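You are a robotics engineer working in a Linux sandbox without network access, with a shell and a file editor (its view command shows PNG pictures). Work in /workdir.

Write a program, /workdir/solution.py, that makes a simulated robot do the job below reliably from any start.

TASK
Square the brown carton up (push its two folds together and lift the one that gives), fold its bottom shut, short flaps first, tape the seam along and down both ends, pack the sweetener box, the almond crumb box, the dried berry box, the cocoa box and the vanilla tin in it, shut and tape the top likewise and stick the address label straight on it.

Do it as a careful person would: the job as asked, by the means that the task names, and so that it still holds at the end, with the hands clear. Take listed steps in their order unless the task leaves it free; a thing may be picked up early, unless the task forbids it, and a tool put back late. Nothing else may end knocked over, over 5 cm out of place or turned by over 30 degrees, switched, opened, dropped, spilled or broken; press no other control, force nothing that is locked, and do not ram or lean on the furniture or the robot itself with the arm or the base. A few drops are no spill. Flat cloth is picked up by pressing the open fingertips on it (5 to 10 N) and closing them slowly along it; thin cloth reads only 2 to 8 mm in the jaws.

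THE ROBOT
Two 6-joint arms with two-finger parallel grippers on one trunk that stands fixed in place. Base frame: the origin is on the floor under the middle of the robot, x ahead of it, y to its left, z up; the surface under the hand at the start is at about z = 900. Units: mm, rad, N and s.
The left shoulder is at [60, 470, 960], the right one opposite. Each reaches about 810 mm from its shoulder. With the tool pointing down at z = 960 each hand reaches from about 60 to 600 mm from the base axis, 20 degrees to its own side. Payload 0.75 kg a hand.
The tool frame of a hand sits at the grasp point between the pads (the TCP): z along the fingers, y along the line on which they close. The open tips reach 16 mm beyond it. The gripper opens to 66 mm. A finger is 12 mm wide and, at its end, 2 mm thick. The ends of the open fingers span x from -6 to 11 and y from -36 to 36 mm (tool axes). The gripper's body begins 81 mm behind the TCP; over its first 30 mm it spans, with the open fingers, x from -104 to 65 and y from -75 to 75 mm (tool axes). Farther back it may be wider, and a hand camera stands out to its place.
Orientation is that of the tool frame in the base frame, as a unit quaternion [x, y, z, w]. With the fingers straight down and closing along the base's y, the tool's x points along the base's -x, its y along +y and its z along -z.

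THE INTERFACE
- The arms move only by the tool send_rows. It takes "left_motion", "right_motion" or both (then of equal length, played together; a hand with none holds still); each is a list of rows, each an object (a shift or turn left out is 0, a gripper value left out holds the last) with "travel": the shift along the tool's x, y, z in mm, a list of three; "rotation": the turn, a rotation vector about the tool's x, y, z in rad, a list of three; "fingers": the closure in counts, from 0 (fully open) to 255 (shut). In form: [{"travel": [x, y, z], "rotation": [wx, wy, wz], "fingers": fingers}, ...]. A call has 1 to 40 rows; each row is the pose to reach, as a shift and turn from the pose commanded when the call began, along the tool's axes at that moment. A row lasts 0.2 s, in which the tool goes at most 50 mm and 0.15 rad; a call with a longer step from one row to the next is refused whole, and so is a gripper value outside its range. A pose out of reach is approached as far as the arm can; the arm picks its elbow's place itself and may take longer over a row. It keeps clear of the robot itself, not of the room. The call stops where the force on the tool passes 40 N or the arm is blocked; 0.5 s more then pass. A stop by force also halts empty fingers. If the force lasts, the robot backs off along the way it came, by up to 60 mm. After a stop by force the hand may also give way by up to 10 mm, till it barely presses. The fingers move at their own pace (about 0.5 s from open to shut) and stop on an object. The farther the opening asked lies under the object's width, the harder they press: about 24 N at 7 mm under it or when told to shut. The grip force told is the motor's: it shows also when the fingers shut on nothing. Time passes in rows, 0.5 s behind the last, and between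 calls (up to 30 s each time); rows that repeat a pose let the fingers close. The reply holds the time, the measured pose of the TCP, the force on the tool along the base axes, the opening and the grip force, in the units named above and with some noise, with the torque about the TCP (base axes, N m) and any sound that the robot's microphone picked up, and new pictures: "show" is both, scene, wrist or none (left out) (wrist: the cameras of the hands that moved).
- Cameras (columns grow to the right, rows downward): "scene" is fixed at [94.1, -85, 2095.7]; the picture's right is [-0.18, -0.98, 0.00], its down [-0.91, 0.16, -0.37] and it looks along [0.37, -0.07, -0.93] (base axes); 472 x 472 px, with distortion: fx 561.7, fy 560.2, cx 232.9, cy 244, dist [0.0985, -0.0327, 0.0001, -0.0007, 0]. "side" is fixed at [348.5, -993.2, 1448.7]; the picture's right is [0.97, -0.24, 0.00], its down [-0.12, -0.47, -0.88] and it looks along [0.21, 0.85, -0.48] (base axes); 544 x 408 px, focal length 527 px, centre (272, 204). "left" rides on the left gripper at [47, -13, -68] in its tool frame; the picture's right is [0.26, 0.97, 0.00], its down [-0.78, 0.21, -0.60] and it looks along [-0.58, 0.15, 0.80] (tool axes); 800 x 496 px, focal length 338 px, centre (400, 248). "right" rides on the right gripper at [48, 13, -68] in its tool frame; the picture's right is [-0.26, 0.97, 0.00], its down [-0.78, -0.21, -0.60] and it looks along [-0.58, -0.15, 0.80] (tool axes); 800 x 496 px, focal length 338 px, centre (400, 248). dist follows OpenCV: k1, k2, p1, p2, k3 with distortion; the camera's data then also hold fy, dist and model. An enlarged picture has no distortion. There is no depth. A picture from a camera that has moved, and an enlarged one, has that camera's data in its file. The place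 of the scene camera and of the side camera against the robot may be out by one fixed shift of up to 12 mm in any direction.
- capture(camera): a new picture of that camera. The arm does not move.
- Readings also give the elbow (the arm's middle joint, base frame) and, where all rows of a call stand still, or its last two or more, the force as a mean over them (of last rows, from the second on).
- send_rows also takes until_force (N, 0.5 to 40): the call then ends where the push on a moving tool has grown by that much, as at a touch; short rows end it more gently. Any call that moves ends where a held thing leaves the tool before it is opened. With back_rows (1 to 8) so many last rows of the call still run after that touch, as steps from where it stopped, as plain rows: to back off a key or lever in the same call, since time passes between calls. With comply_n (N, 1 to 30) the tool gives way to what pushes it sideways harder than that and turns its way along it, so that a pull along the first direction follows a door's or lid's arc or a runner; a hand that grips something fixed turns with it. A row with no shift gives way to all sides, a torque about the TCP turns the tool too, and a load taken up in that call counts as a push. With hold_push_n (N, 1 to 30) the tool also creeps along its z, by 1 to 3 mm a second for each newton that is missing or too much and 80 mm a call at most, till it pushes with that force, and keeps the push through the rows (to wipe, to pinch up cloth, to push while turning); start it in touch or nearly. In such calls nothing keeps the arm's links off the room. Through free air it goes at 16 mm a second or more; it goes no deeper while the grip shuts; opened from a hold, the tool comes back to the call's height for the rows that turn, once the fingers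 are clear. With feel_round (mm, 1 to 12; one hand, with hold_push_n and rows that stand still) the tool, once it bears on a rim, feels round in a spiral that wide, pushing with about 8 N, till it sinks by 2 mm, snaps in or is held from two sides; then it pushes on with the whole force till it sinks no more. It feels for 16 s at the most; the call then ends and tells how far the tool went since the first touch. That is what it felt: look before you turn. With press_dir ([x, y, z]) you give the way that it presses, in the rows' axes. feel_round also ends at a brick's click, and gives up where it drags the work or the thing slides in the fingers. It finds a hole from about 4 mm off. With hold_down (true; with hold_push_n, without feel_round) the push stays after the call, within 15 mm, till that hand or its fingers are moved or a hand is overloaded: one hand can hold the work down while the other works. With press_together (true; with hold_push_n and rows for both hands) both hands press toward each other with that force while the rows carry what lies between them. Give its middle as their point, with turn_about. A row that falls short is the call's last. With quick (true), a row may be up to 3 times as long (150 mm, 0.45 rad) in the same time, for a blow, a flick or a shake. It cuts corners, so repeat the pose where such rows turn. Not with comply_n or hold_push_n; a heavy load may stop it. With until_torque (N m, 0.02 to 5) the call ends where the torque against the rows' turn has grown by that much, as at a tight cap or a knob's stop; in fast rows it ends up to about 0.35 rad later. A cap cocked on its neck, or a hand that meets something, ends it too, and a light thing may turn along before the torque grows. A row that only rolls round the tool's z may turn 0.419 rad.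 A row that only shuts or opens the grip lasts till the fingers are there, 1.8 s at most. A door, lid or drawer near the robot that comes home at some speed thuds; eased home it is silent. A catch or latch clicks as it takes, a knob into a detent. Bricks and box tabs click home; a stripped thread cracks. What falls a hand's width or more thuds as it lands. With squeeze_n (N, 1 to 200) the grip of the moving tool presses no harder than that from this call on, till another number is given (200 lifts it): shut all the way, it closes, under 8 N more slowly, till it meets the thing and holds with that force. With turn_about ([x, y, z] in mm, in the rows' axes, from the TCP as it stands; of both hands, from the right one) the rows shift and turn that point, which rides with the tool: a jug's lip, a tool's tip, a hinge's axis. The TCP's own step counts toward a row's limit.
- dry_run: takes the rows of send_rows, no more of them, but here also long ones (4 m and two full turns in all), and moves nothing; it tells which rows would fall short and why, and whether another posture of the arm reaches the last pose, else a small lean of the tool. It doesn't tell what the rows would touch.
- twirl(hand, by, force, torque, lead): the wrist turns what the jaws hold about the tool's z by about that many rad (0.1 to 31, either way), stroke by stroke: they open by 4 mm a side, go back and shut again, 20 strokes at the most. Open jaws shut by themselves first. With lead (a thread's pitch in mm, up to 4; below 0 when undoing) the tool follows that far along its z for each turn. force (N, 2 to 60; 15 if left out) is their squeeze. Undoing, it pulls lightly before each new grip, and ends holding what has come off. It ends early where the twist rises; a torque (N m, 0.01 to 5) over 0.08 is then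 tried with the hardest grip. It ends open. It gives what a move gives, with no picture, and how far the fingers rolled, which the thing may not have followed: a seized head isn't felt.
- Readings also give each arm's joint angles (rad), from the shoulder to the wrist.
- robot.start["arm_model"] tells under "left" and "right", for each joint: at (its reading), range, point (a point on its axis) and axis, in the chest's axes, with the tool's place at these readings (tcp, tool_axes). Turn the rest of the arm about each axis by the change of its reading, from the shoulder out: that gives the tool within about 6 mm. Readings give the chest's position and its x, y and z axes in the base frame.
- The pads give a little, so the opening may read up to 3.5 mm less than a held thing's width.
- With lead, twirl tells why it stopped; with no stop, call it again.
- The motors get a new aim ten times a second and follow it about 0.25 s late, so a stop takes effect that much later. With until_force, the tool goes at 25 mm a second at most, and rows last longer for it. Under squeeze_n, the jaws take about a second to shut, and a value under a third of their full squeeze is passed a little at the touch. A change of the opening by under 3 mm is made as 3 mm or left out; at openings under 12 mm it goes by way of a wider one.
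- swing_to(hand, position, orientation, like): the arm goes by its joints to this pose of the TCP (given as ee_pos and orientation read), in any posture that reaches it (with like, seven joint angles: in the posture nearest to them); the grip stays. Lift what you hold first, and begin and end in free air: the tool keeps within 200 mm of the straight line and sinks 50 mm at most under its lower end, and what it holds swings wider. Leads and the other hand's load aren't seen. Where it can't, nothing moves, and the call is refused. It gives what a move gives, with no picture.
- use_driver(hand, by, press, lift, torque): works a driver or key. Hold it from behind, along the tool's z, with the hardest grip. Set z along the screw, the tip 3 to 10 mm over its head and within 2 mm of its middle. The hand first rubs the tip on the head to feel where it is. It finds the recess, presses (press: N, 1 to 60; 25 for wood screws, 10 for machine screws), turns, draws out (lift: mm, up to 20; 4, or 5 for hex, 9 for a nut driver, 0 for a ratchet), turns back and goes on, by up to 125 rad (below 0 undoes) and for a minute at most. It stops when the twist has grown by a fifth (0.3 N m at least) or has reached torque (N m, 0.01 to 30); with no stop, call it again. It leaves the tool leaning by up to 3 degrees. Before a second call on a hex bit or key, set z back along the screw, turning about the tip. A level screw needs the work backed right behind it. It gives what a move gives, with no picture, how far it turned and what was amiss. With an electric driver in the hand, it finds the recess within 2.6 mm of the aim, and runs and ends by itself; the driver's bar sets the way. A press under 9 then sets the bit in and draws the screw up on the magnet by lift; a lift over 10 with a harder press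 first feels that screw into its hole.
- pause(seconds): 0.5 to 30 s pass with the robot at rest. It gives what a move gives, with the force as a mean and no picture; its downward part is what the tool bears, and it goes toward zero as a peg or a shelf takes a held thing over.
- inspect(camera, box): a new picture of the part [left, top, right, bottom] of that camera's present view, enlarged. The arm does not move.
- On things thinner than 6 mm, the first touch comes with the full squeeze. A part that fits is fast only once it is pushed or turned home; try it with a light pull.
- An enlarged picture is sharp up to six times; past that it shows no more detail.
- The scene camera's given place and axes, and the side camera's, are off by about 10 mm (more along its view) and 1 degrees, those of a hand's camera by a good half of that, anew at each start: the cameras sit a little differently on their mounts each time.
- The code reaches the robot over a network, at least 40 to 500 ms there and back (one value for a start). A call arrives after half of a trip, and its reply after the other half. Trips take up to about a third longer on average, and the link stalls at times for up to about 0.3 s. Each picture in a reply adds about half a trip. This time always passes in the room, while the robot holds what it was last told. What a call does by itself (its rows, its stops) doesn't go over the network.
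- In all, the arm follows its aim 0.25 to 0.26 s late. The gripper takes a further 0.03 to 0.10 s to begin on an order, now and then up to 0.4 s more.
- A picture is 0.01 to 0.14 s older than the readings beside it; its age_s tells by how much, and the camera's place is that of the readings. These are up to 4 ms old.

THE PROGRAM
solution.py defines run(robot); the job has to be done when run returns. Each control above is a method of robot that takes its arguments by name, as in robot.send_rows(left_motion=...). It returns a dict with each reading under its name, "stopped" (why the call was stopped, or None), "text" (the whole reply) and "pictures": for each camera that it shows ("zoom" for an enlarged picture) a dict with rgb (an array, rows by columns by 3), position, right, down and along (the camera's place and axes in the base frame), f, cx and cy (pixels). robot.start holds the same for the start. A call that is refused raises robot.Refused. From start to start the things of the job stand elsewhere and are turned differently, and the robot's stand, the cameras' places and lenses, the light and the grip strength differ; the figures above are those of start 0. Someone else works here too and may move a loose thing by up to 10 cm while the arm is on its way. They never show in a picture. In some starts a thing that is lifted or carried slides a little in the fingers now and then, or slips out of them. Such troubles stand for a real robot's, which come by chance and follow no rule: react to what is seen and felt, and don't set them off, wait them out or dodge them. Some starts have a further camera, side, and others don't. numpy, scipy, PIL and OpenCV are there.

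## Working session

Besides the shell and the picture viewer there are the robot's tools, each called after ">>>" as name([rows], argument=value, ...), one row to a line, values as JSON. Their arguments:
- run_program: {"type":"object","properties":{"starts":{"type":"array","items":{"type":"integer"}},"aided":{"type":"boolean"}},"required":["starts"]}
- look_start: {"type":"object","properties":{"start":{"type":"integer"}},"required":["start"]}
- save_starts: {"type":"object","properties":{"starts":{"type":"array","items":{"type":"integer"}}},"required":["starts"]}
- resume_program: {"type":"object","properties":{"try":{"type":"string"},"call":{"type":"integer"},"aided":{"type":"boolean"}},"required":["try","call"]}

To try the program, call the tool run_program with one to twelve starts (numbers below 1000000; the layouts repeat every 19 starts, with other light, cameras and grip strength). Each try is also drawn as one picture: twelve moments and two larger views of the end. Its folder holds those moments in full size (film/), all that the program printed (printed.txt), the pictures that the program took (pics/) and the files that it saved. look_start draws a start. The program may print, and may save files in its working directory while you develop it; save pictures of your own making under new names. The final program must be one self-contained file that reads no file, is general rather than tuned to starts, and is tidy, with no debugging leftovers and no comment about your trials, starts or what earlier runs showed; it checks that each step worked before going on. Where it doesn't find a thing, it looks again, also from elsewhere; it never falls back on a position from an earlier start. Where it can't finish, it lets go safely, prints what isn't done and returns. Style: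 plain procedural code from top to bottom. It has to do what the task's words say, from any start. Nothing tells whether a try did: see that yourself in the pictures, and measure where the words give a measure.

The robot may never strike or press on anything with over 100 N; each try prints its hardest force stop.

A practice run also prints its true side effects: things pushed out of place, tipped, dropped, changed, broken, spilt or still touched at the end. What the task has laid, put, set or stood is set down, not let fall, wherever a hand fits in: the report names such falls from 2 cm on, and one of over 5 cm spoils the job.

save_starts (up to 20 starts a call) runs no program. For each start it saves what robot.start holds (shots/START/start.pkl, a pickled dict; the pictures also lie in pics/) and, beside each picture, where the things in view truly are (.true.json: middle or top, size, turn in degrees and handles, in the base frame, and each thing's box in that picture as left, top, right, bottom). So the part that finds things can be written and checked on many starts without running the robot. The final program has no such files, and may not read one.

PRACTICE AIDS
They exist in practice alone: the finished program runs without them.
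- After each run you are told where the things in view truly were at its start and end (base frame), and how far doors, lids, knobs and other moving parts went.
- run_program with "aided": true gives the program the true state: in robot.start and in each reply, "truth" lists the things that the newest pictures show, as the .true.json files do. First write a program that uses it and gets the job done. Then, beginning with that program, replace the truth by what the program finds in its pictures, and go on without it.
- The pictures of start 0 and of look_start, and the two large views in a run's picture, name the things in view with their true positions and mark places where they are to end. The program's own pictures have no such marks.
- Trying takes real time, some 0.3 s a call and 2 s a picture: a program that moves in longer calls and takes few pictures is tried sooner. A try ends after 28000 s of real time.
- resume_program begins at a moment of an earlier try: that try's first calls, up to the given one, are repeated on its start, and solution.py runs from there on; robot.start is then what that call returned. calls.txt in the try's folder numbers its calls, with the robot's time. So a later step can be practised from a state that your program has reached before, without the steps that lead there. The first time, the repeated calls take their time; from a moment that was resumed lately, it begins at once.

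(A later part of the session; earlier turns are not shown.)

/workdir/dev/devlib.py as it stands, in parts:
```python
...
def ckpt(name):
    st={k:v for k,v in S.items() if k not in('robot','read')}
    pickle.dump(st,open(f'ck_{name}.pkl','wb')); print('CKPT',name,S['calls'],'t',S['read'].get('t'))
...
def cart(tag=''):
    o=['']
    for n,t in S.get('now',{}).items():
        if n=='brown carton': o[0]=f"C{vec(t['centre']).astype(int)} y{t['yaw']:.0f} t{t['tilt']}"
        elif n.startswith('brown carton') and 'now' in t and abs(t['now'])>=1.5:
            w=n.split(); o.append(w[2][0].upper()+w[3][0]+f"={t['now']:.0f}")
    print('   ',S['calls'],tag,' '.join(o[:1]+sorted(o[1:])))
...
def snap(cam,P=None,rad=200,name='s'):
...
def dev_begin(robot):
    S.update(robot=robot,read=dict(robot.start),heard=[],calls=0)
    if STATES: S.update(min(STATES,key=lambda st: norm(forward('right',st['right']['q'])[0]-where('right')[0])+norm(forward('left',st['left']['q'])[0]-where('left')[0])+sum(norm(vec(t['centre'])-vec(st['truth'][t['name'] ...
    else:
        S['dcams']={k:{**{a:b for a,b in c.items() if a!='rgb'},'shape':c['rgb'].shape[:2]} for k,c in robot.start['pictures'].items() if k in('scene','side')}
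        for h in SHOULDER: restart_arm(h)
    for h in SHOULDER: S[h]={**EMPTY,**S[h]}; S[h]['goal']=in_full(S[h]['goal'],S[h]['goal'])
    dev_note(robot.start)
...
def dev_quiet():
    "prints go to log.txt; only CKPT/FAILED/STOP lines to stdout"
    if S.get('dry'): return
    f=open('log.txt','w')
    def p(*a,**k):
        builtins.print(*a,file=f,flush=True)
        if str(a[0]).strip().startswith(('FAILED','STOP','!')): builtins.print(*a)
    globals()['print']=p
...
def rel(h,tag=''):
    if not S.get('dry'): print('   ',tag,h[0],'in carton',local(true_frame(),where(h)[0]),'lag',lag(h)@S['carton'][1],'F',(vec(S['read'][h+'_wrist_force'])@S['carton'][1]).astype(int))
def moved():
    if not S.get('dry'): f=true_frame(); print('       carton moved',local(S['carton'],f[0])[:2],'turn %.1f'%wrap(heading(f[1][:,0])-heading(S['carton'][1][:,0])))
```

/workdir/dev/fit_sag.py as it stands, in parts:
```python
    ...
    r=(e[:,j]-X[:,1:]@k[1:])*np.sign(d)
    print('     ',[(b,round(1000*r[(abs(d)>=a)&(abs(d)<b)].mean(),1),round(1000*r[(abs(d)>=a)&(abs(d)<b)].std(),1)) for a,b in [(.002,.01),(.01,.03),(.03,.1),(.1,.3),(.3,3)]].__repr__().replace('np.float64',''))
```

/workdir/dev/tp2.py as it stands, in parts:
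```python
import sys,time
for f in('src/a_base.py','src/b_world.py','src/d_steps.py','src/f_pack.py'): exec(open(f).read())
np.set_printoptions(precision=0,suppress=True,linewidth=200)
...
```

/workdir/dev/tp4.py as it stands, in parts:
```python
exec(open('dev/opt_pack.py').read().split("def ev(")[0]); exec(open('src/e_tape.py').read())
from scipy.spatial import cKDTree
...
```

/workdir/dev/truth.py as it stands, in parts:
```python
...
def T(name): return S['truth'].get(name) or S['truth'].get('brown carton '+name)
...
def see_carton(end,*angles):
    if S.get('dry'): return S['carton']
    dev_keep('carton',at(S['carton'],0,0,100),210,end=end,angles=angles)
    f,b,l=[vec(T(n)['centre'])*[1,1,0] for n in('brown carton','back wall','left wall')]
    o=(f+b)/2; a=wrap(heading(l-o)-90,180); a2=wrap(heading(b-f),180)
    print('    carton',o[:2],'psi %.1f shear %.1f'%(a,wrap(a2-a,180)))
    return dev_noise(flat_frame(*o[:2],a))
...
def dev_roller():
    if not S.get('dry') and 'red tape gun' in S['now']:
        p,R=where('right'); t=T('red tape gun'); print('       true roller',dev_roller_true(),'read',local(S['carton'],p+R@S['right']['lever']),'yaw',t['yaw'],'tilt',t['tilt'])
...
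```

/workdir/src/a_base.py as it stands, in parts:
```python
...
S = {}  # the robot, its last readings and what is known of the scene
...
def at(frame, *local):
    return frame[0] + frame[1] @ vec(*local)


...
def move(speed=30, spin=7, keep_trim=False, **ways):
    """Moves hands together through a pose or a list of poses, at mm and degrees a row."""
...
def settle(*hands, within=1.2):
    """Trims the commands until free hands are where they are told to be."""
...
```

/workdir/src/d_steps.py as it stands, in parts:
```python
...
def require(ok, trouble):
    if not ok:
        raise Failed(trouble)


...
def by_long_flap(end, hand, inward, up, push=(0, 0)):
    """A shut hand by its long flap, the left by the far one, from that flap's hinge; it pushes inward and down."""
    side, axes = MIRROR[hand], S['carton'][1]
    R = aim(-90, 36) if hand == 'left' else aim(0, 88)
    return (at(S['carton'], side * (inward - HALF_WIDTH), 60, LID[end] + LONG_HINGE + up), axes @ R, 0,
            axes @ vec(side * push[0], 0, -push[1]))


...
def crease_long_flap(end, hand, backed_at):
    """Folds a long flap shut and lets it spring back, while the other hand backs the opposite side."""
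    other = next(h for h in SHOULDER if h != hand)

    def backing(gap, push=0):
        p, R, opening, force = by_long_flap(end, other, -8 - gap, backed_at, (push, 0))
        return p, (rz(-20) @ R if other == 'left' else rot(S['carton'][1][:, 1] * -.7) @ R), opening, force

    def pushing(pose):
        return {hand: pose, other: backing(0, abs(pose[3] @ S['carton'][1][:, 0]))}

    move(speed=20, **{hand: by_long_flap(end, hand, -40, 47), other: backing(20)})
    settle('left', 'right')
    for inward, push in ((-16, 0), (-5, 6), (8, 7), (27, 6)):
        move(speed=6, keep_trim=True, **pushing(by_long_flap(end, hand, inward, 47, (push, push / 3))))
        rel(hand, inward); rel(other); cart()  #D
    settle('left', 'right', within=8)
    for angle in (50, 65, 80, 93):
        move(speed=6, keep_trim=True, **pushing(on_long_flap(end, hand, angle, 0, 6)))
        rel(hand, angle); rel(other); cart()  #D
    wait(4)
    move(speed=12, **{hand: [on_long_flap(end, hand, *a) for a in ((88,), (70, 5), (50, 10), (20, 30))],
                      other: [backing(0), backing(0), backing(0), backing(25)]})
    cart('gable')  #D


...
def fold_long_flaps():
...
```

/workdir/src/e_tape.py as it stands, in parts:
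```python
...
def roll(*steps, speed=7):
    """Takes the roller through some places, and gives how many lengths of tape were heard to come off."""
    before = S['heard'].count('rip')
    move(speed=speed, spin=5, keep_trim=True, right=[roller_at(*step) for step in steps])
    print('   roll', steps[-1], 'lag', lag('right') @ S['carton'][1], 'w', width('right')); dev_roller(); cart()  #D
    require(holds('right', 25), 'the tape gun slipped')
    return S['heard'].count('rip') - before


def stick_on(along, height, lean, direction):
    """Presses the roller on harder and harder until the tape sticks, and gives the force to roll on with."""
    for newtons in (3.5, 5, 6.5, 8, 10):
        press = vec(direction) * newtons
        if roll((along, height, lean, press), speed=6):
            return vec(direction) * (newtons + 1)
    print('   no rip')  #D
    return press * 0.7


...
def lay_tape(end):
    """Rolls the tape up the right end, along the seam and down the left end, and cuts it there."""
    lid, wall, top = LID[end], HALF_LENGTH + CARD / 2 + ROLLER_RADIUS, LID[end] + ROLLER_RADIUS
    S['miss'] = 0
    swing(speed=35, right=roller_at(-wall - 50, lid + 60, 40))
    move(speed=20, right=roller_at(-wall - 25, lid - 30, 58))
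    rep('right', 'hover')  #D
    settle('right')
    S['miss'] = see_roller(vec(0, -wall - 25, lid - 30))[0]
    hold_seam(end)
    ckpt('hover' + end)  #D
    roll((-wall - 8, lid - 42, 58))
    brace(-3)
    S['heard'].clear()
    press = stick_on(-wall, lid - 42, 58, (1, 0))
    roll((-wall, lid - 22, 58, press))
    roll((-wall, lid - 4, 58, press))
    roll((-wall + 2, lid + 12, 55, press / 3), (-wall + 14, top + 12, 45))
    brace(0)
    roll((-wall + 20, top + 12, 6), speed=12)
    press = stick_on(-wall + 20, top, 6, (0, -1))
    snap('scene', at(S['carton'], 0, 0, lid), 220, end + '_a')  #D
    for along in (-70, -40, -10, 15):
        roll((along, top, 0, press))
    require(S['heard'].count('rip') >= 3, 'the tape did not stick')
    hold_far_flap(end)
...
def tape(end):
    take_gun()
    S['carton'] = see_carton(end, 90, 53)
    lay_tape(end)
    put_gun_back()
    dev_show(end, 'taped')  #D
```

```bash
cd /workdir; cat dev/devlib.py dev/truth.py dev/r1.py dev/mk.py dev/dry.py
```

```text
# ---- development aids
import pickle
from PIL import Image
np.set_printoptions(precision=1, suppress=True, linewidth=200)
def dev_note(r):
    S['now']={t['name']:t for t in r.get('truth',[])} if 'truth' in r else S.get('now',{})
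    S.setdefault('truth',{}).update(S['now'])
    if r.get('stopped'): print('  STOP',S['calls'],r['stopped'])
    if r.get('heard'): print('  HEARD',S['calls'],r['heard'])
    if 'short' in r.get('text','').split('truth')[0]: print('  SHORT',S['calls'],[l for l in r['text'].split('\n') if 'short' in l][:2])
def dev_reach(h,p,R,q,q0):
    global Q_LOW,Q_HIGH
    a,b=Q_LOW,Q_HIGH; Q_LOW,Q_HIGH=a-9,b+9; print('  REACH',h,p,R[:,2]*100,round(stretch(h,p,R)),'from',q0,'to',inverse(h,p,within_reach(h,p,R))); Q_LOW,Q_HIGH=a,b
def dev_path(paths): pass
def ckpt(name):
    st={k:v for k,v in S.items() if k not in('robot','read')}
    pickle.dump(st,open(f'ck_{name}.pkl','wb')); print('CKPT',name,S['calls'],'t',S['read'].get('t'))
def rep(h,tag=''):
    e=np.degrees(rotvec(where(h)[1]@goal(h)[1].T))
    print(S['calls'],tag,h[0],where(h)[0].round(),'lag',lag(h),'rot %.1f'%norm(e),'F',vec(S['read'][h+'_wrist_force']).astype(int),'w',width(h))
def cart(tag=''):
    o=['']
    for n,t in S.get('now',{}).items():
        if n=='brown carton': o[0]=f"C{vec(t['centre']).astype(int)} y{t['yaw']:.0f} t{t['tilt']}"
        elif n.startswith('brown carton') and 'now' in t and abs(t['now'])>=1.5:
            w=n.split(); o.append(w[2][0].upper()+w[3][0]+f"={t['now']:.0f}")
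    print('   ',S['calls'],tag,' '.join(o[:1]+sorted(o[1:])))
def tell(word,tag=''):
    for n,t in S.get('now',{}).items():
        if word in n: print('   ',tag,n,t['centre'],t.get('yaw'),t.get('tilt'),t.get('handles',''))
def snap(cam,P=None,rad=200,name='s'):
    if S.get('dry') or cam not in S['dcams'] and P is not None: return
    if P is None: p=note(S['robot'].capture(camera=cam))['pictures'][cam]
    else:
        c=S['dcams'][cam]; d=P-vec(c['position']); z=d@vec(c['along']); h,w=c['shape']
        u=vec(c['cx']+c['f']*(d@vec(c['right']))/z,c['cy']+c['f']*(d@vec(c['down']))/z); s=min(h/2,rad*c['f']/z); sx=s*w/h
        u=np.clip(u,[sx,s],[w-sx,h-s])
        p=note(S['robot'].inspect(camera=cam,box=[int(max(0,u[0]-sx)),int(max(0,u[1]-s)),int(min(w,u[0]+sx)),int(min(h,u[1]+s))]))['pictures']['zoom']
    Image.fromarray(p['rgb']).save(name+'.png')
def dev_begin(robot):
    S.update(robot=robot,read=dict(robot.start),heard=[],calls=0)
    if STATES: S.update(min(STATES,key=lambda st: norm(forward('right',st['right']['q'])[0]-where('right')[0])+norm(forward('left',st['left']['q'])[0]-where('left')[0])+sum(norm(vec(t['centre'])-vec(st['truth'][t['name']]['centre'])) for t in robot.start.get('truth',[]) if t['name'] in st['truth'] and 'centre' in t)))
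    else:
        S['dcams']={k:{**{a:b for a,b in c.items() if a!='rgb'},'shape':c['rgb'].shape[:2]} for k,c in robot.start['pictures'].items() if k in('scene','side')}
        for h in SHOULDER: restart_arm(h)
    for h in SHOULDER: S[h]={**EMPTY,**S[h]}; S[h]['goal']=in_full(S[h]['goal'],S[h]['goal'])
    dev_note(robot.start)
import builtins
def dev_quiet():
    "prints go to log.txt; only CKPT/FAILED/STOP lines to stdout"
    if S.get('dry'): return
    f=open('log.txt','w')
    def p(*a,**k):
        builtins.print(*a,file=f,flush=True)
        if str(a[0]).strip().startswith(('FAILED','STOP','!')): builtins.print(*a)
    globals()['print']=p
def true_frame():
    f,b,l=[vec(T(n)['centre'])*[1,1,0] for n in('brown carton','back wall','left wall')]
    o=(f+b)/2; a=wrap(heading(l-o)-90,180); return flat_frame(*o[:2],a)
def rel(h,tag=''):
    if not S.get('dry'): print('   ',tag,h[0],'in carton',local(true_frame(),where(h)[0]),'lag',lag(h)@S['carton'][1],'F',(vec(S['read'][h+'_wrist_force'])@S['carton'][1]).astype(int))
def moved():
    if not S.get('dry'): f=true_frame(); print('       carton moved',local(S['carton'],f[0])[:2],'turn %.1f'%wrap(heading(f[1][:,0])-heading(S['carton'][1][:,0])))
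# ---- perception by the true state (development)
def T(name): return S['truth'].get(name) or S['truth'].get('brown carton '+name)
def dev_keep(tag,P=None,rad=200,cam='scene',**more):
    "saves a picture with the truth and the readings, for offline work on the vision"
    if S.get('dry'): return
    if P is None: p=note(S['robot'].capture(camera=cam))['pictures'][cam]
    else:
        c=S['dcams'][cam]; d=P-vec(c['position']); z=d@vec(c['along']); h,w=c['shape']
        u=vec(c['cx']+c['f']*(d@vec(c['right']))/z,c['cy']+c['f']*(d@vec(c['down']))/z); s=min(h/2,rad*c['f']/z)
        u=np.clip(u,[s,s],[w-s,h-s])
        p=note(S['robot'].inspect(camera=cam,box=[int(max(0,u[0]-s)),int(max(0,u[1]-s)),int(min(w,u[0]+s)),int(min(h,u[1]+s))]))['pictures']['zoom']
    p=dict(p); p['rgb']=cv2.imencode('.png',p['rgb'])[1]
    pickle.dump(dict(pic=p,now=S['now'],truth=S['truth'],hands={h:where(h) for h in SHOULDER},goals={h:goal(h) for h in SHOULDER},
        state={k:v for k,v in S.items() if k in ITEMS or k in('carton','board','label','gun','bench','packing')},**more),open(f"v_{S['calls']:03d}_{tag}.pkl",'wb'))
def dev_calibration():
    t=T('brown carton'); f=flat_frame(*t['centre'][:2],t['yaw']+90); cam=vec(S['dcams']['scene']['position']) if 'dcams' in S else vec(300,0,2100)
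    spots=[at(f,20,5,8),at(f,20,-150,8),at(S['board'],10,-50,14)]
    dev_keep('all'); dev_keep('board',at(S['board'],0,0,40),230); dev_keep('gun',S['gun'][0],200); dev_keep('label',S['label'][0],130)
    for k,g in enumerate(spots): dev_keep('bg%d'%k,g,110,spot=k)
    for h,R,todo in(('right',aim(0,15,-90),((1,230),(1,75),(0,75),(0,230),(2,170))),('left',aim(-75,20,-90),((2,260),(2,170),(0,140)))):
        for k,z in todo:
            g=spots[k]; p=g+(cam-g)*z/(cam-g)[2]
            if not reachable(h,p,R): print('   no calibration pose',h,k,z); continue
            swing(**{h:(p,R,0)}); dev_keep('tip',g,110,spot=k,hand=h)
        park(h)
def dev_fresh():
    if not S.get('dry'): wait(0.5)
def dev_noise(f,mm=2.0,deg=1.0):
    g=np.random.default_rng(S['calls']); return f[0]+vec(*g.normal(0,mm,2),0),rz(g.normal(0,deg))@f[1]
def dev_item(name):
    t=T(name); return flat_frame(*t['centre'][:2],wrap(t['yaw']+90,180),t['centre'][2]-ITEMS[name][0][2]/2)
def survey():
    park('left','right')
    if not T('red tape gun') and not S.get('dry'):
        swing(right=(vec(380,-600,1100),aim(0,70))); note(S['robot'].capture(camera='right')); park('right')
    for n in ITEMS: S[n]=dev_item(n)
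    s=S['sweetener box']; S['board']=(at(s,-90,45,-14),s[1])
    S['edge']=330 if s[0][0]>590 else 280; S['label']=see_label(0); S['gun']=see_gun(0); dev_calibration()
def see_label(keep=1):
    if keep: dev_keep('label',S['label'][0],130)
    t=T('address label'); return flat_frame(*t['centre'][:2],t['yaw']+90,TABLE+LABEL_HEIGHT)
def see_gun(keep=1):
    if keep: dev_keep('gun',S['gun'][0],200)
    t=T('red tape gun'); return flat_frame(*t['centre'][:2],t['yaw'],TABLE+GUN_HEIGHT)
def see_item(name):
    if S.get('dry'): return S[name]
    dev_keep('item',S[name][0],140,name=name)
    return dev_noise(dev_item(name))
def see_flat(expected=None):
    if S.get('dry') and expected: return expected
    t=T('brown carton'); f=flat_frame(*t['centre'][:2],t['yaw']+90)
    dev_keep('flat',at(f,0,-72,0),270)
    return dev_noise((at(f,0,105,0),f[1]))
def see_carton(end,*angles):
    if S.get('dry'): return S['carton']
    dev_keep('carton',at(S['carton'],0,0,100),210,end=end,angles=angles)
    f,b,l=[vec(T(n)['centre'])*[1,1,0] for n in('brown carton','back wall','left wall')]
    o=(f+b)/2; a=wrap(heading(l-o)-90,180); a2=wrap(heading(b-f),180)
    print('    carton',o[:2],'psi %.1f shear %.1f'%(a,wrap(a2-a,180)))
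    return dev_noise(flat_frame(*o[:2],a))
def dev_roller_true():
    t=T('red tape gun'); c,h=vec(t['centre']),vec(t['handles'][0])
    G=where('right')[1]@GRIP.T; want=unit(c-h); have=unit(G@vec(94,17,0))
    G=rot(np.cross(have,want))@G
    return local(S['carton'],c+G@ROLLER)
def dev_roller():
    if not S.get('dry') and 'red tape gun' in S['now']:
        p,R=where('right'); t=T('red tape gun'); print('       true roller',dev_roller_true(),'read',local(S['carton'],p+R@S['right']['lever']),'yaw',t['yaw'],'tilt',t['tilt'])
def see_roller(expected):
    if S.get('dry'): return expected
    dev_keep('roller',at(S['carton'],*expected)+60*UP,190,expected=expected); dev_keep('rollerwrist',cam='right'); dev_roller(); return dev_roller_true()
def label_is_off():
    return S.get('dry') or norm(vec(T('address label')['centre'])-S['label'][0])>30
def dev_show(end,tag):
    if S.get('dry'): return
    c=see_carton(end); snap('scene',at(c,0,0,LID[end]),170,end+'_'+tag+'_scene'); snap('side',at(c,0,0,LID[end]-30),150,end+'_'+tag+'_side')
    swing(left=(at(c,0,190,LID[end]+40),c[1]@aim(-90,30),OPEN)); snap('left',None,0,end+'_'+tag+'_left'); park('left')
def dev_wrist(hand,tag):
    dev_keep('wrist',cam=hand,hand=hand,name=tag)
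def run(robot):
    dev_begin(robot); dev_quiet()
    steps=[('survey',lambda:(survey(),plan_places())),('pinch',lambda:S.update(flat=pinch_upper_layer())),('open',lambda:push_folds_together(S['flat'])),
      ('crease',crease_corners),('stand',stand_bottom_up),('long',fold_bottom),('taped',lambda:tape('bottom')),
      ('flipped',turn_over),('splayed',lambda:(bring_to(S['bench'],0,25),splay_long_flaps(),bring_to(S['packing'],-SPLAY)))]+[(n.split()[0],lambda n=n:pack(n)) for n in ITEMS]+[
      ('top',lambda:(bring_to(S['bench'],-SPLAY),fold_top())),('taped2',lambda:tape('top')),('labelled',stick_label)]
    try:
        for k,(name,f) in enumerate(steps):
            if k<S.get('step',0): continue
            f(); S['step']=k+1; ckpt(name)
            if name==globals().get('UNTIL'): return
        dev_show('top','end')
    except Failed as e:
        if S.get('dry'): raise
        print('FAILED',name,e)
#!/usr/bin/env python3
"mk.py [run:ckpt ...] runner.py -> solution.py (src/a_base, vision given by $V, steps, devlib, runner)"
import sys,os,pickle,base64,zlib,glob
a=sys.argv[1:]; sts=[]
while ':' in a[0]:
    run,ck=a.pop(0).split(':'); d=sorted(glob.glob(f'/workdir/runs/{run}')+glob.glob(f'/workdir/runs/{run}_*'))[0]
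    st=pickle.load(open(f'{d}/ck_{ck}.pkl','rb')); print(d.split('/')[-1],'call',st['calls']); sts.append(st)
pre='import pickle,base64,zlib\nSTATES=pickle.loads(zlib.decompress(base64.b64decode(%r)))\n'%base64.b64encode(zlib.compress(pickle.dumps(sts))).decode()
fs=['src/a_base.py','src/b_world.py']+os.environ.get('V','dev/truth.py').split()+sorted(f[9:] for f in glob.glob('/workdir/src/[d-y]_*.py'))+['dev/devlib.py']+['dev/'+f for f in a]
open('/workdir/solution.py','w').write(pre+''.join(open('/workdir/'+f).read()+'\n' for f in fs))
"dry.py [starts]: runs ../solution.py against a kinematic stand-in; reports reach and clearance"
import sys,os,io,json,glob,pickle,contextlib,traceback,numpy as np
from scipy.spatial.transform import Rotation as Rot
src=open('/workdir/solution.py').read(); code=compile(src,'solution.py','exec'); L=src.split('\n')
os.makedirs('/tmp/dry',exist_ok=True); os.chdir('/tmp/dry')
ALL=os.environ.get('ALL'); OLD=('pinch_upper_layer','push_folds_together','touch_down')
V='-v' in sys.argv; starts=[int(a) for a in sys.argv[1:] if a!='-v'] or [0,1,2,3,4,5,6,7,8,9,10,11,12,14,15]
def segd(a,b,c,d):
    P=a+(b-a)*np.linspace(0,1,12)[:,None]; Q=c+(d-c)*np.linspace(0,1,12)[:,None]
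    return np.linalg.norm(P[:,None]-Q[None],axis=2).min()
for s in starts:
    G={}; exec(code,G); S=G['S']
    st=pickle.load(open(f'/workdir/shots/{s}/start.pkl','rb')); tr={}
    for f in glob.glob(f'/workdir/shots/{s}/pics/*.true.json'):
        t=json.load(open(f))
        for x in (t if isinstance(t,list) else t['things']): tr[x['name']]=x
    c=tr['sweetener box']['centre']
    tr.setdefault('red tape gun',{'name':'red tape gun','centre':[c[0]-92,c[1]-646,929],'yaw':0})
    st['truth']=list(tr.values()); clock=[0]
    class R:
        start=st
        class Refused(Exception): pass
        def rd(s):
            r={'text':'','stopped':None,'truth':[],'t':clock[0]}
            for h in('left','right'):
                p,Rm,w=S[h]['goal'][:3]; r[h+'_ee_pos']=p-Rm[:,2]*16; r[h+'_orientation']=Rot.from_matrix(Rm).as_quat(); r[h+'_joint angles']=np.insert(S[h]['q'],2,0); r[h+'_grip_width']=w
            return r
        def send_rows(s,**k): clock[0]+=.9+.2*len(next(iter(k.values()))); return s.rd()
        def pause(s,seconds): clock[0]+=seconds; return s.rd()
    worst={}
    def stepname():
        names=[f.name for f in traceback.extract_stack() if f.filename=='solution.py' and f.name not in('play','move','swing','jaws','settle','park','run','<lambda>')]
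        return names[-1] if names else 'run'
    def pts(h,p,Rm,w):
        P=G['hand_points'](h,w); P[:,:3]=p+P[:,:3]@Rm.T; q=G['inverse'](h,p,Rm)
        if q is not None:
            _,_,e,wr=G['forward'](h,q); P=np.vstack([P,[[*(wr+(e-wr)*t),38] for t in np.linspace(.1,1,8)]])
        return P
    def dev_path(paths):
        if 'gun' not in S: return
        nm=stepname(); n=len(next(iter(paths.values())))
        def put(k,d):
            if d<worst.get((nm,k),999): worst[nm,k]=d
        for i in sorted({*range(0,n,2),n-1}):
            P={}
            for h in('left','right'):
                p,Rm,w=G['in_full'](paths[h][i],S[h]['goal'])[:3] if h in paths else S[h]['goal'][:3]; R2=G['within_reach'](h,p,Rm); P[h]=pts(h,p,R2,w)
                if h in paths: put(h[0]+'lean',-np.degrees(np.linalg.norm(G['rotvec'](Rm.T@R2)))*10+30)
            put('arms',(np.linalg.norm(P['left'][:,None,:3]-P['right'][None,:,:3],axis=2)-P['left'][:,None,3]-P['right'][None,:,3]).min())
            fr=[f for f,_ in traceback.walk_stack(None) if f.f_code.co_name in('pick','relay','put_in')]; but=fr[0].f_locals['name'] if fr else None
            obs=dict(zip(['table','back','board','feeder','label','gun']+[n[:5] for n in G['ITEMS'] if n in S and n!=but],G['surroundings'](but)))
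            if nm in('take_gun','put_gun_back','lay_tape','roll'): del obs['gun']
            if nm in('lay_tape','roll') and 'right' in paths:
                p,Rm=paths['right'][i][:2]; Gm=Rm@G['GRIP'].T; o=p-Gm@G['HANDLE']
                gp=np.array([[*(o+Gm@G['vec'](37+54*np.cos(a),9+54*np.sin(a),z)),0] for a in np.arange(0,6.3,.4) for z in(-29,29)]+[[*(o+Gm@G['vec'](x,-18.6,0)),18] for x in(-140,-100,-60)]+[[*(o+Gm@G['vec'](141.5,-50.4,z)),12] for z in(-20,20)])
                for k,ob in obs.items(): put('G'+k,G['distance'](gp,ob))
                put('Gleft',(np.linalg.norm(P['left'][:,None,:3]-gp[None,:,:3],axis=2)-P['left'][:,None,3]-gp[None,:,3]).min())
            if 'label' in nm: del obs['label']
            for h in paths:
                for k,o in obs.items(): put(h[0]+k,G['distance'](P[h][np.r_[12:72,84:len(P[h])]],o))
    G['dev_path']=dev_path
    G['holds']=lambda *a: True
    for f in('rep','cart','tell','snap','ckpt'): G[f]=lambda *a,**k: None
    G['require']=lambda *a: None
    def low(hand,most,step=7):
        G['move'](**{hand:G['shifted'](hand,-G['UP']*most*.4)}); return G['goal'](hand)[0][2]
    G['lower_until_stopped']=low
    if 'dry_patch' in G: G['dry_patch'](G)
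    S['dry']=True; out=io.StringIO(); msg='ok'
    try:
        with contextlib.redirect_stdout(out): G['run'](R())
    except Exception as e:
        tb=[f for f in traceback.extract_tb(e.__traceback__) if f.filename=='solution.py' and f.name not in('play','move','commands','<dictcomp>','run')]
        msg='FAIL '+repr(e)[:150]+''.join('\n     '+f.name+': '+L[f.lineno-1].strip()[:110] for f in tb[-2:])+''.join('\n   '+l for l in out.getvalue().split('\n') if 'REACH' in l)
    if V: print(out.getvalue())
    print(s,f"{S['calls']} calls {clock[0]:.0f}s",msg,' '.join(f'{a[:14]}/{b}={d:.0f}' if 'lean' not in b else f'{a[:14]}/{b}={(30-d)/10:.0f}' for (a,b),d in worst.items() if (ALL or a not in OLD) and d<(4 if 'table' in b else 10) and 'lean' not in b or (ALL or a not in OLD) and 'lean' in b and d<-40))
```

```bash
cd /workdir; cat runs/069_start15/log.txt
```

```text
    carton [ 382. -238.] psi 45.0 shear -0.5
    -16 r in carton [-87.2  62.9 216.7] lag [0.5 0.1 0.2] F [-7  0 -6]
     l in carton [ 89.4  54.3 176.5] lag [ 5.2 -2.4 -1. ] F [ 4 13 -3]
    143  C[ 327 -292 1022] y-44 t90 Bb=-8 Bw=92 Fb=2 Lb=92 Lw=88 Rb=94
    -5 r in carton [-72.5  63.9 215.5] lag [ 6.1  0.1 -1. ] F [-11   0  -5]
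     l in carton [ 72.6  54.2 176.4] lag [-9.5  1.7 -1.1] F [ 9 17 -4]
    144  C[ 331 -289 1021] y-41 t90 Bb=7 Bw=93 Fb=13 Lb=92 Lw=87 Rb=94
    8 r in carton [-65.4  63.3 215.9] lag [ 4.6  0.3 -0.6] F [-14   0  -5]
     l in carton [ 71.7  53.4 177.8] lag [-6.1 -0.8  0.3] F [ 5 -5  3]
    145  C[ 333 -286 1022] y-42 t90 Bb=9 Bw=93 Fb=18 Lb=92 Lw=87 Rb=94
    27 r in carton [-45.2  62.3 218.6] lag [5.  0.6 2.1] F [-11   0  -3]
     l in carton [ 71.3  53.6 177.8] lag [-7.1 -0.7  0.3] F [ 4 -4  3]
    146  C[ 333 -287 1021] y-42 t90 Bb=8 Bw=93 Fb=37 Lb=92 Lw=87 Rb=94
    50 r in carton [-34.   61.9 207.3] lag [ 4.6  1.  -0.1] F [-10   0  -1]
     l in carton [ 71.5  54.4 177.6] lag [-7.   0.2  0.1] F [3 2 0]
    147  C[ 333 -287 1021] y-42 t90 Bb=8 Bw=92 Fb=53 Lb=92 Lw=88 Rb=94
    65 r in carton [-28.   61.5 199.1] lag [ 2.8 -0.   3.7] F [-5  0 10]
     l in carton [ 73.9  53.8 175.4] lag [-3.5 -0.5 -2.1] F [ 4  4 -1]
    148  C[ 335 -287 1021] y-42 t90 Bb=7 Bt=2 Bw=92 Fb=62 Lb=92 Lw=88 Rb=94
    80 r in carton [-23.7  60.3 188.5] lag [ 3.2 -2.6  7.1] F [-1  0 14]
     l in carton [ 79.   53.4 171.3] lag [ 2.9 -2.5 -6.2] F [ 1 -2  0]
    149  C[ 338 -288 1021] y-42 t90 Bb=2 Bt=2 Bw=91 Fb=74 Lb=92 Lw=89 Rb=94
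    93 r in carton [-20.9  59.2 172. ] lag [ 2.5 -3.7  3.5] F [ 4 -1 15]
     l in carton [ 78.1  54.1 169.9] lag [-0.3 -2.5 -7.6] F [ 0 -2  0]
    150  C[ 337 -291 1021] y-42 t90 Bb=2 Bw=90 Fb=90 Lb=93 Lw=90 Rb=94
    152 gable C[ 336 -289 1021] y-41 t90 Bb=2 Bw=92 Fb=52 Lb=92 Lw=88 Rb=94
    -16 l in carton [ 86.9  55.1 227.4] lag [ 0.3  1.6 10.9] F [ 3  9 -1]
     r in carton [-83.6  67.5 158.8] lag [1.3 0.8 1.3] F [-4  0 -3]
    157  C[ 336 -289 1021] y-41 t90 Bb=2 Bw=92 Fb=52 Lb=92 Lw=88 Rb=94
    -5 l in carton [ 57.8  53.2 226.6] lag [-17.4   5.4  10.1] F [ 2 -5  7]
     r in carton [-80.7  72.2 162.3] lag [ 4.  -0.5  4.8] F [-8  1 -3]
    158  C[ 343 -286 1021] y-35 t90 Bb=17 Bw=93 Fb=52 Lb=92 Lw=87 Rb=94
    8 l in carton [ 49.6  53.2 224.2] lag [-11.6   4.5   7.7] F [13 16  0]
     r in carton [-80.1  74.9 162.8] lag [ 5.  -1.3  5.3] F [-10   0  -5]
    159  C[ 347 -286 1021] y-34 t90 Bb=24 Bw=93 Fb=52 Lb=92 Lw=87 Rb=94
    27 l in carton [ 42.7  53.8 227.2] lag [ 2.1  1.  10.7] F [11  9  0]
     r in carton [-81.6  73.9 163. ] lag [ 5.2 -1.6  5.5] F [-7  1 -1]
    160  C[ 347 -286 1021] y-35 t88 Bb=28 Bw=93 Fb=52 Lb=92 Lw=87 Rb=94
    50 l in carton [ 28.1  58.8 206.3] lag [-3.5  0.6 -1.2] F [ 9 14  0]
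     r in carton [-80.5  65.5 162.9] lag [ 5.1 -2.2  5.4] F [-3  0 -1]
    162  C[ 341 -292 1022] y-40 t90 Bb=58 Bw=88 Fb=52 Ft=3 Lb=92 Lw=92 Rb=94
    65 l in carton [ 17.1  61.2 193.3] lag [-6.   1.6 -2.1] F [4 4 5]
     r in carton [-80.4  66.7 163. ] lag [ 4.9 -1.   5.5] F [-1  0 -1]
    163  C[ 341 -292 1021] y-41 t90 Bb=76 Bw=88 Fb=52 Ft=3 Lb=92 Lw=92 Rb=94
    80 l in carton [ 11.7  63.7 180. ] lag [-6.3  3.7 -1.4] F [ 7 12  2]
     r in carton [-80.4  66.7 163.1] lag [ 4.9 -1.   5.6] F [0 0 0]
    164  C[ 341 -292 1021] y-41 t90 Bb=90 Bw=88 Fb=52 Ft=3 Lb=92 Lw=92 Rb=94
    93 l in carton [ 14.1  61.3 179.9] lag [-2.5  1.5 11.4] F [ 5 11  8]
     r in carton [-82.1  66.6 161.7] lag [ 3.2 -1.2  4.2] F [ 0  0 -1]
    165  C[ 341 -292 1021] y-41 t90 Bb=90 Bw=88 Fb=52 Ft=3 Lb=92 Lw=92 Rb=94
    167 gable C[ 341 -292 1021] y-40 t90 Bb=52 Bw=88 Fb=52 Ft=2 Lb=92 Lw=92 Rb=94
CKPT long 169 t 359.4
    carton [ 387. -234.] psi 49.6 shear 2.0
176 seam l [ 340. -180. 1080.] lag [5.  6.  5.7] rot 1.9 F [-1 11 17] w 32.2
    176  C[ 341 -291 1021] y-40 t90 Bb=90 Bt=2 Bw=88 Fb=90 Lb=92 Lw=92 Rb=94
       carton moved [-1.2 -2.7] turn 0.9
    N15 l in carton [  9.4  70.8 179.6] lag [7.1 0.3 5.6] F [ 5  5 19]
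       carton moved [-1.2 -2.7] turn 0.9
    181  C[ 341 -291 1021] y-40 t90 Bb=90 Bw=88 Fb=90 Lb=92 Lw=92 Rb=94 Rw=92
    0 r in carton [   0.  -114.8  129.5] lag [-0.8 -8.6 -0.5] F [  8 -12   0]
     l in carton [  9.1  70.5 179.6] lag [7.1 0.3 5.6] F [ 4  5 19]
       carton moved [-1.5 -2.3] turn 0.4
    3 r in carton [   0.1 -114.7  130.3] lag [-2.  -7.   0.3] F [  5 -13   0]
     l in carton [  9.1  69.2 179.7] lag [7.  0.3 5.7] F [ 4  5 20]
       carton moved [-2.1 -0.8] turn -0.0
    5 r in carton [  -0.9 -114.9  130.7] lag [-3.  -6.1  0.7] F [  5 -15   0]
     l in carton [  9.7  68.  179.9] lag [7.  0.3 5.9] F [ 4  4 20]
       carton moved [-2.4  0.2] turn 0.2
    7 r in carton [  33.3 -114.   130.8] lag [-0.6  5.5  0.8] F [  5 -12   0]
     l in carton [ 10.6  56.6 179.6] lag [5.2 0.9 5.6] F [ 3  5 21]
       carton moved [-14.5  14.9] turn -9.5
    185  C[ 309 -280 1022] y-51 t90 Bb=91 Bw=89 Fb=90 Lb=95 Lw=91 Rb=94 Rw=91
       carton moved [-14.   12.7] turn -9.1
     l in carton [  9.8  58.5 179.4] lag [5.  1.  5.4] F [ 3  4 20]
  STOP 187 stopped in row 7 (left hand): the force on the tool passed its limit at 40 N (the readings are from after the stop); the commanded pose is now the measured one
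  STOP 188 stopped in row 5 (left hand): the force on the tool passed its limit at 40 N (the readings are from after the stop); the commanded pose is now the measured one
    N25 l in carton [ 19.6  59.1 179.5] lag [11.2  2.2  5.5] F [ 4  4 31]
       carton moved [-14.6  13.5] turn -6.1
    189  C[ 310 -281 1021] y-47 t90 Bb=90 Bw=92 Fb=84 Lb=92 Lw=88 Rb=95 Rw=88
    0 r in carton [  27.9 -119.9  132. ] lag [ 0.4 -0.3  2. ] F [ 7 -8  1]
     l in carton [ 19.6  59.1 179.6] lag [11.2  2.2  5.6] F [ 1  0 32]
       carton moved [-14.6  13.5] turn -6.1
    190  C[ 310 -281 1021] y-47 t90 Bb=90 Bw=92 Fb=84 Lb=92 Lw=88 Rb=95 Rw=88
       carton moved [-14.6  13.5] turn -6.1
     l in carton [ 19.6  59.  179.4] lag [11.1  2.1  5.4] F [ 1  1 32]
```

View /workdir/runs/069_start15/film.png

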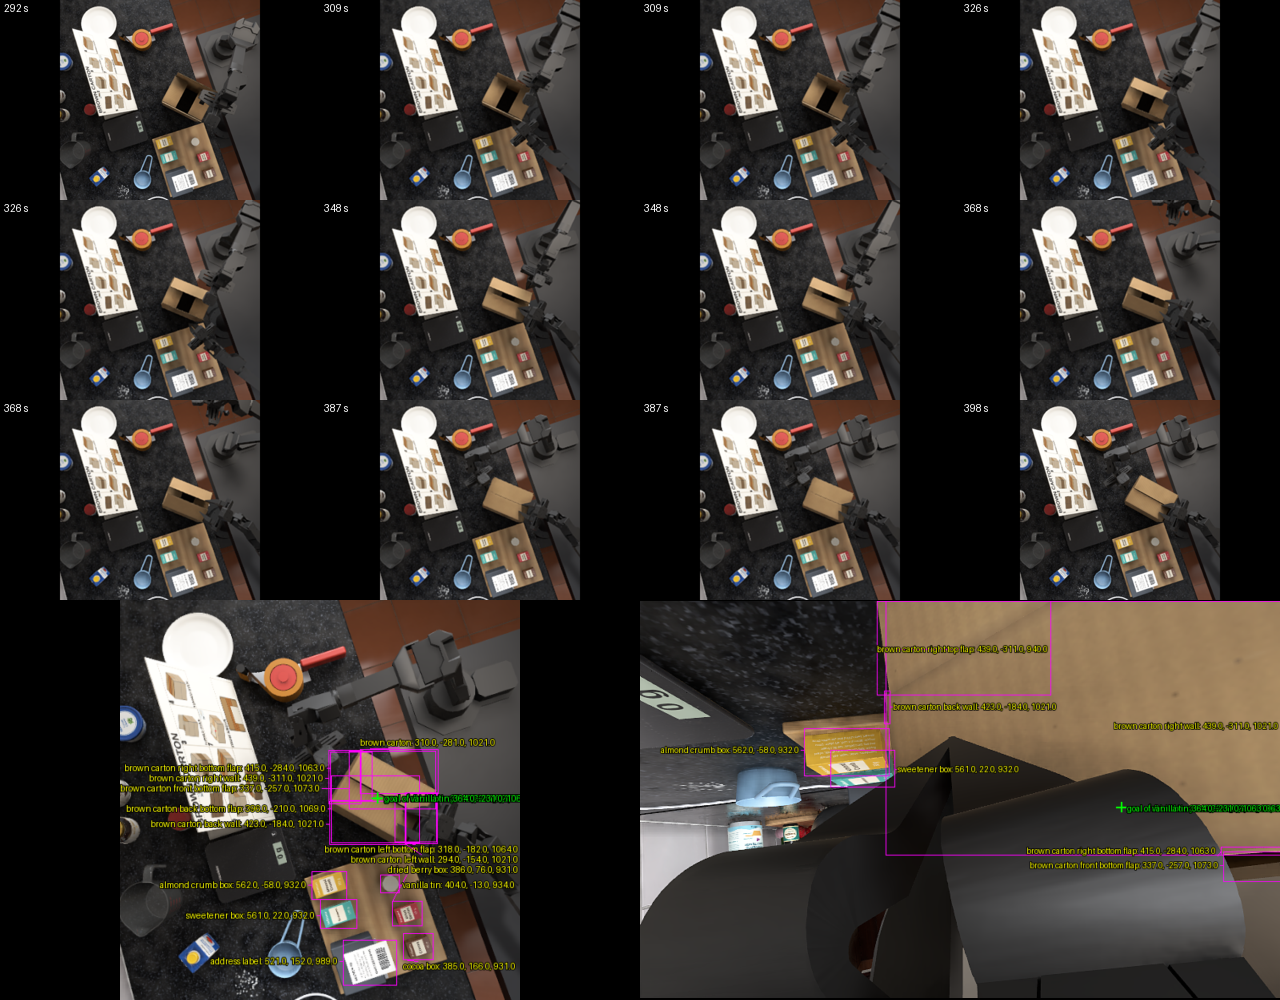

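```bash
cd /workdir; python3 - <<'E'
import re
p='src/d_steps.py'; s=open(p).read()
s=s.replace("""    move(speed=20, **{hand: by_long_flap(end, hand, -40, 47), other: backing(20)})
    settle('left', 'right')""","""    move(speed=20, **{hand: by_long_flap(end, hand, -40, 47), other: backing(20)})
    rel(hand, 'ready'); rel(other)  #D
    settle('left', 'right', within=5)""")
open(p,'w').write(s)
p='src/e_tape.py'; s=open(p).read()
s=s.replace("for newtons in (3.5, 5, 6.5, 8, 10):","for newtons in (0, 1.5, 3, 4.5, 6, 7.5, 9):")
s=s.replace("dev_roller(); cart()  #D\n    require(holds","dev_roller(); moved(); cart()  #D\n    require(holds")
s=s.replace("lid - 30, 58","lid - 30, 48").replace("lid - 42, 58","lid - 36, 48").replace("lid - 22, 58","lid - 18, 48").replace("lid - 4, 58","lid - 2, 48").replace("lid + 12, 55","lid + 12, 46").replace("top + 12, 45","top + 12, 40")
s=s.replace("    S['carton'] = see_carton(end, 90, 53)\n","    ckpt('gun' + end)  #D\n    S['carton'] = see_carton(end, 90, 53)\n")
open(p,'w').write(s)
E
cat > dev/h3.py <<'E'
def run(robot):
    dev_begin(robot); dev_quiet()
    fold_long_flaps(); ckpt('long')
    if T('front bottom flap')['now']<40 or T('back bottom flap')['now']<40: return
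    try: tape('bottom'); S['step']=7; ckpt('taped')
    except Failed as e:
        print('FAILED',e); snap('scene',at(S['carton'],0,0,150),200,'fail_scene'); snap('side',at(S['carton'],0,0,150),200,'fail_side')
E
python3 dev/mk.py 065_start15:short h3.py
```

```text
065_start15 call 136
```

>>> resume_program(try="065_start15", call=136, aided=true)

```text
start 15: the program ran to its end; ended at 358 s after 31 calls; force stops 0; side effects: none; picture: runs/070_start15/film.png
truly, at the start (base frame, mm): brown carton middle [474.0, -295.0, 902.0], turned -90.0 degrees; sweetener box middle [560.0, 20.0, 932.0], turned -90.0 degrees; brown carton inside top [432.0, -295.0, 976.0], turned -90.0 degrees; almond crumb box middle [560.0, -60.0, 932.0], turned -90.0 degrees; dried berry box middle [385.0, 75.0, 931.0], turned -90.0 degrees; cocoa box middle [385.0, 165.0, 931.0], turned -90.0 degrees; vanilla tin middle [400.0, -20.0, 934.0], turned -90.0 degrees; address label middle [521.0, 150.0, 989.0], turned -90.0 degrees; brown carton left bottom flap middle [393.0, -262.0, 908.0], turned to 0.0 degrees (shut 90.0, open 0.0); beater middle [656.0, 659.0, 1045.0], turned 1.0 degrees; brown carton front bottom flap middle [389.0, -295.0, 902.0], turned to 0.0 degrees (shut 90.0, open 0.0); brown carton left wall middle [474.0, -262.0, 908.0], turned to 2.0 degrees (shut 90.0, open 0.0); brown carton back bottom flap middle [389.0, -440.0, 911.0], turned to 0.0 degrees (shut 90.0, open 0.0); brown carton right bottom flap middle [393.0, -473.0, 904.0], turned to -0.0 degrees (shut 90.0, open 0.0); brown carton left top flap middle [556.0, -262.0, 908.0], turned to 0.0 degrees (shut 90.0, open 0.0); steel mixing bowl middle [723.0, 554.0, 973.0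], turned -90.0 degrees
truly, at the end (base frame, mm): brown carton middle [384.0, -337.0, 1021.0], turned -8.0 degrees; sweetener box middle [561.0, 23.0, 932.0], turned -90.0 degrees; brown carton inside top [394.0, -264.0, 1064.0], turned -8.0 degrees; almond crumb box middle [562.0, -57.0, 932.0], turned -90.0 degrees; dried berry box middle [386.0, 77.0, 931.0], turned -90.0 degrees; cocoa box middle [386.0, 167.0, 931.0], turned -90.0 degrees; vanilla tin middle [404.0, -12.0, 934.0], turned -93.0 degrees; address label middle [522.0, 153.0, 989.0], turned -90.0 degrees; brown carton front bottom flap middle [385.0, -325.0, 1104.0], turned to 19.6 degrees (shut 90.0, open 0.0); brown carton left bottom flap middle [327.0, -256.0, 1064.0], turned to 92.1 degrees (shut 90.0, open 0.0); brown carton left wall middle [291.0, -250.0, 1021.0], turned to 87.3 degrees (shut 90.0, open 0.0); brown carton front top flap middle [384.0, -337.0, 936.0], turned to 0.7 degrees (shut 90.0, open 0.0); red tape gun middle [469.0, -650.0, 929.0], turned 0.0 degrees; brown carton left top flap middle [292.0, -250.0, 940.0], turned to 1.3 degrees (shut 90.0, open 0.0); brown carton right bottom flap middle [466.0, -272.0, 1063.0], turned to 94.1 degrees (shut 90.0, open 0.0); brown carton back bottom flap middle [410.0, -192.0, 1107.0], turned to 2.1 degrees (shut 90.0, open 0.0)
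truly, parts that move: brown carton left bottom flap turns from 90 (shut) to 0 (open) degrees: 0 at the start, 0 to 92.4 on the way, 92.1 at the end; brown carton front bottom flap turns from 90 (shut) to 0 (open) degrees: 0 at the start, 0 to 41.1 on the way, 19.6 at the end; brown carton left wall turns from 90 (shut) to 0 (open) degrees: 2 at the start, 2 to 89.2 on the way, 87.3 at the end; brown carton back bottom flap turns from 90 (shut) to 0 (open) degrees: 0 at the start, -7.8 to 9.2 on the way, 2.1 at the end; brown carton right bottom flap turns from 90 (shut) to 0 (open) degrees: -0 at the start, -0 to 94.3 on the way, 94.1 at the end; brown carton left top flap turns from 90 (shut) to 0 (open) degrees: 0 at the start, -0.9 to 2.6 on the way, 1.3 at the end; brown carton front top flap turns from 90 (shut) to 0 (open) degrees: 0.1 at the start, -0.3 to 0.7 on the way, 0.7 at the end; brown carton right wall turns from 90 (shut) to 0 (open) degrees: 89.2 at the start, 87.3 to 89.2 on the way, 87.3 at the end
```

```bash
cd /workdir; grep -E "ready|gable" runs/070_start15/log.txt; sed -n '/CKPT long/,$p' runs/070_start15/log.txt | sed -E 's/ (Lb|Rb|Lw|Rw|Bw|Bt|Ft)=[-0-9]+//g; s/np.float64//g' | cut -c1-150; ls runs/070_start15/*.png
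```

```text
    ready r in carton [-116.4   63.2  223.7] lag [-0.9  1.8  7.2] F [6 0 5]
    153 gable C[ 389 -277 1021] y-32 t90 Bb=2 Bw=93 Fb=20 Lb=92 Lw=87 Rb=94
    ready l in carton [ 92.8  56.9 219.8] lag [16.  -2.1  3.3] F [ 5 17 -8]
    165 gable C[ 384 -337 1021] y-8 t90 Bb=2 Bw=93 Fb=20 Lb=92 Lw=87 Rb=94
CKPT long 167 t 357.8
runs/070_start15/film.png
```

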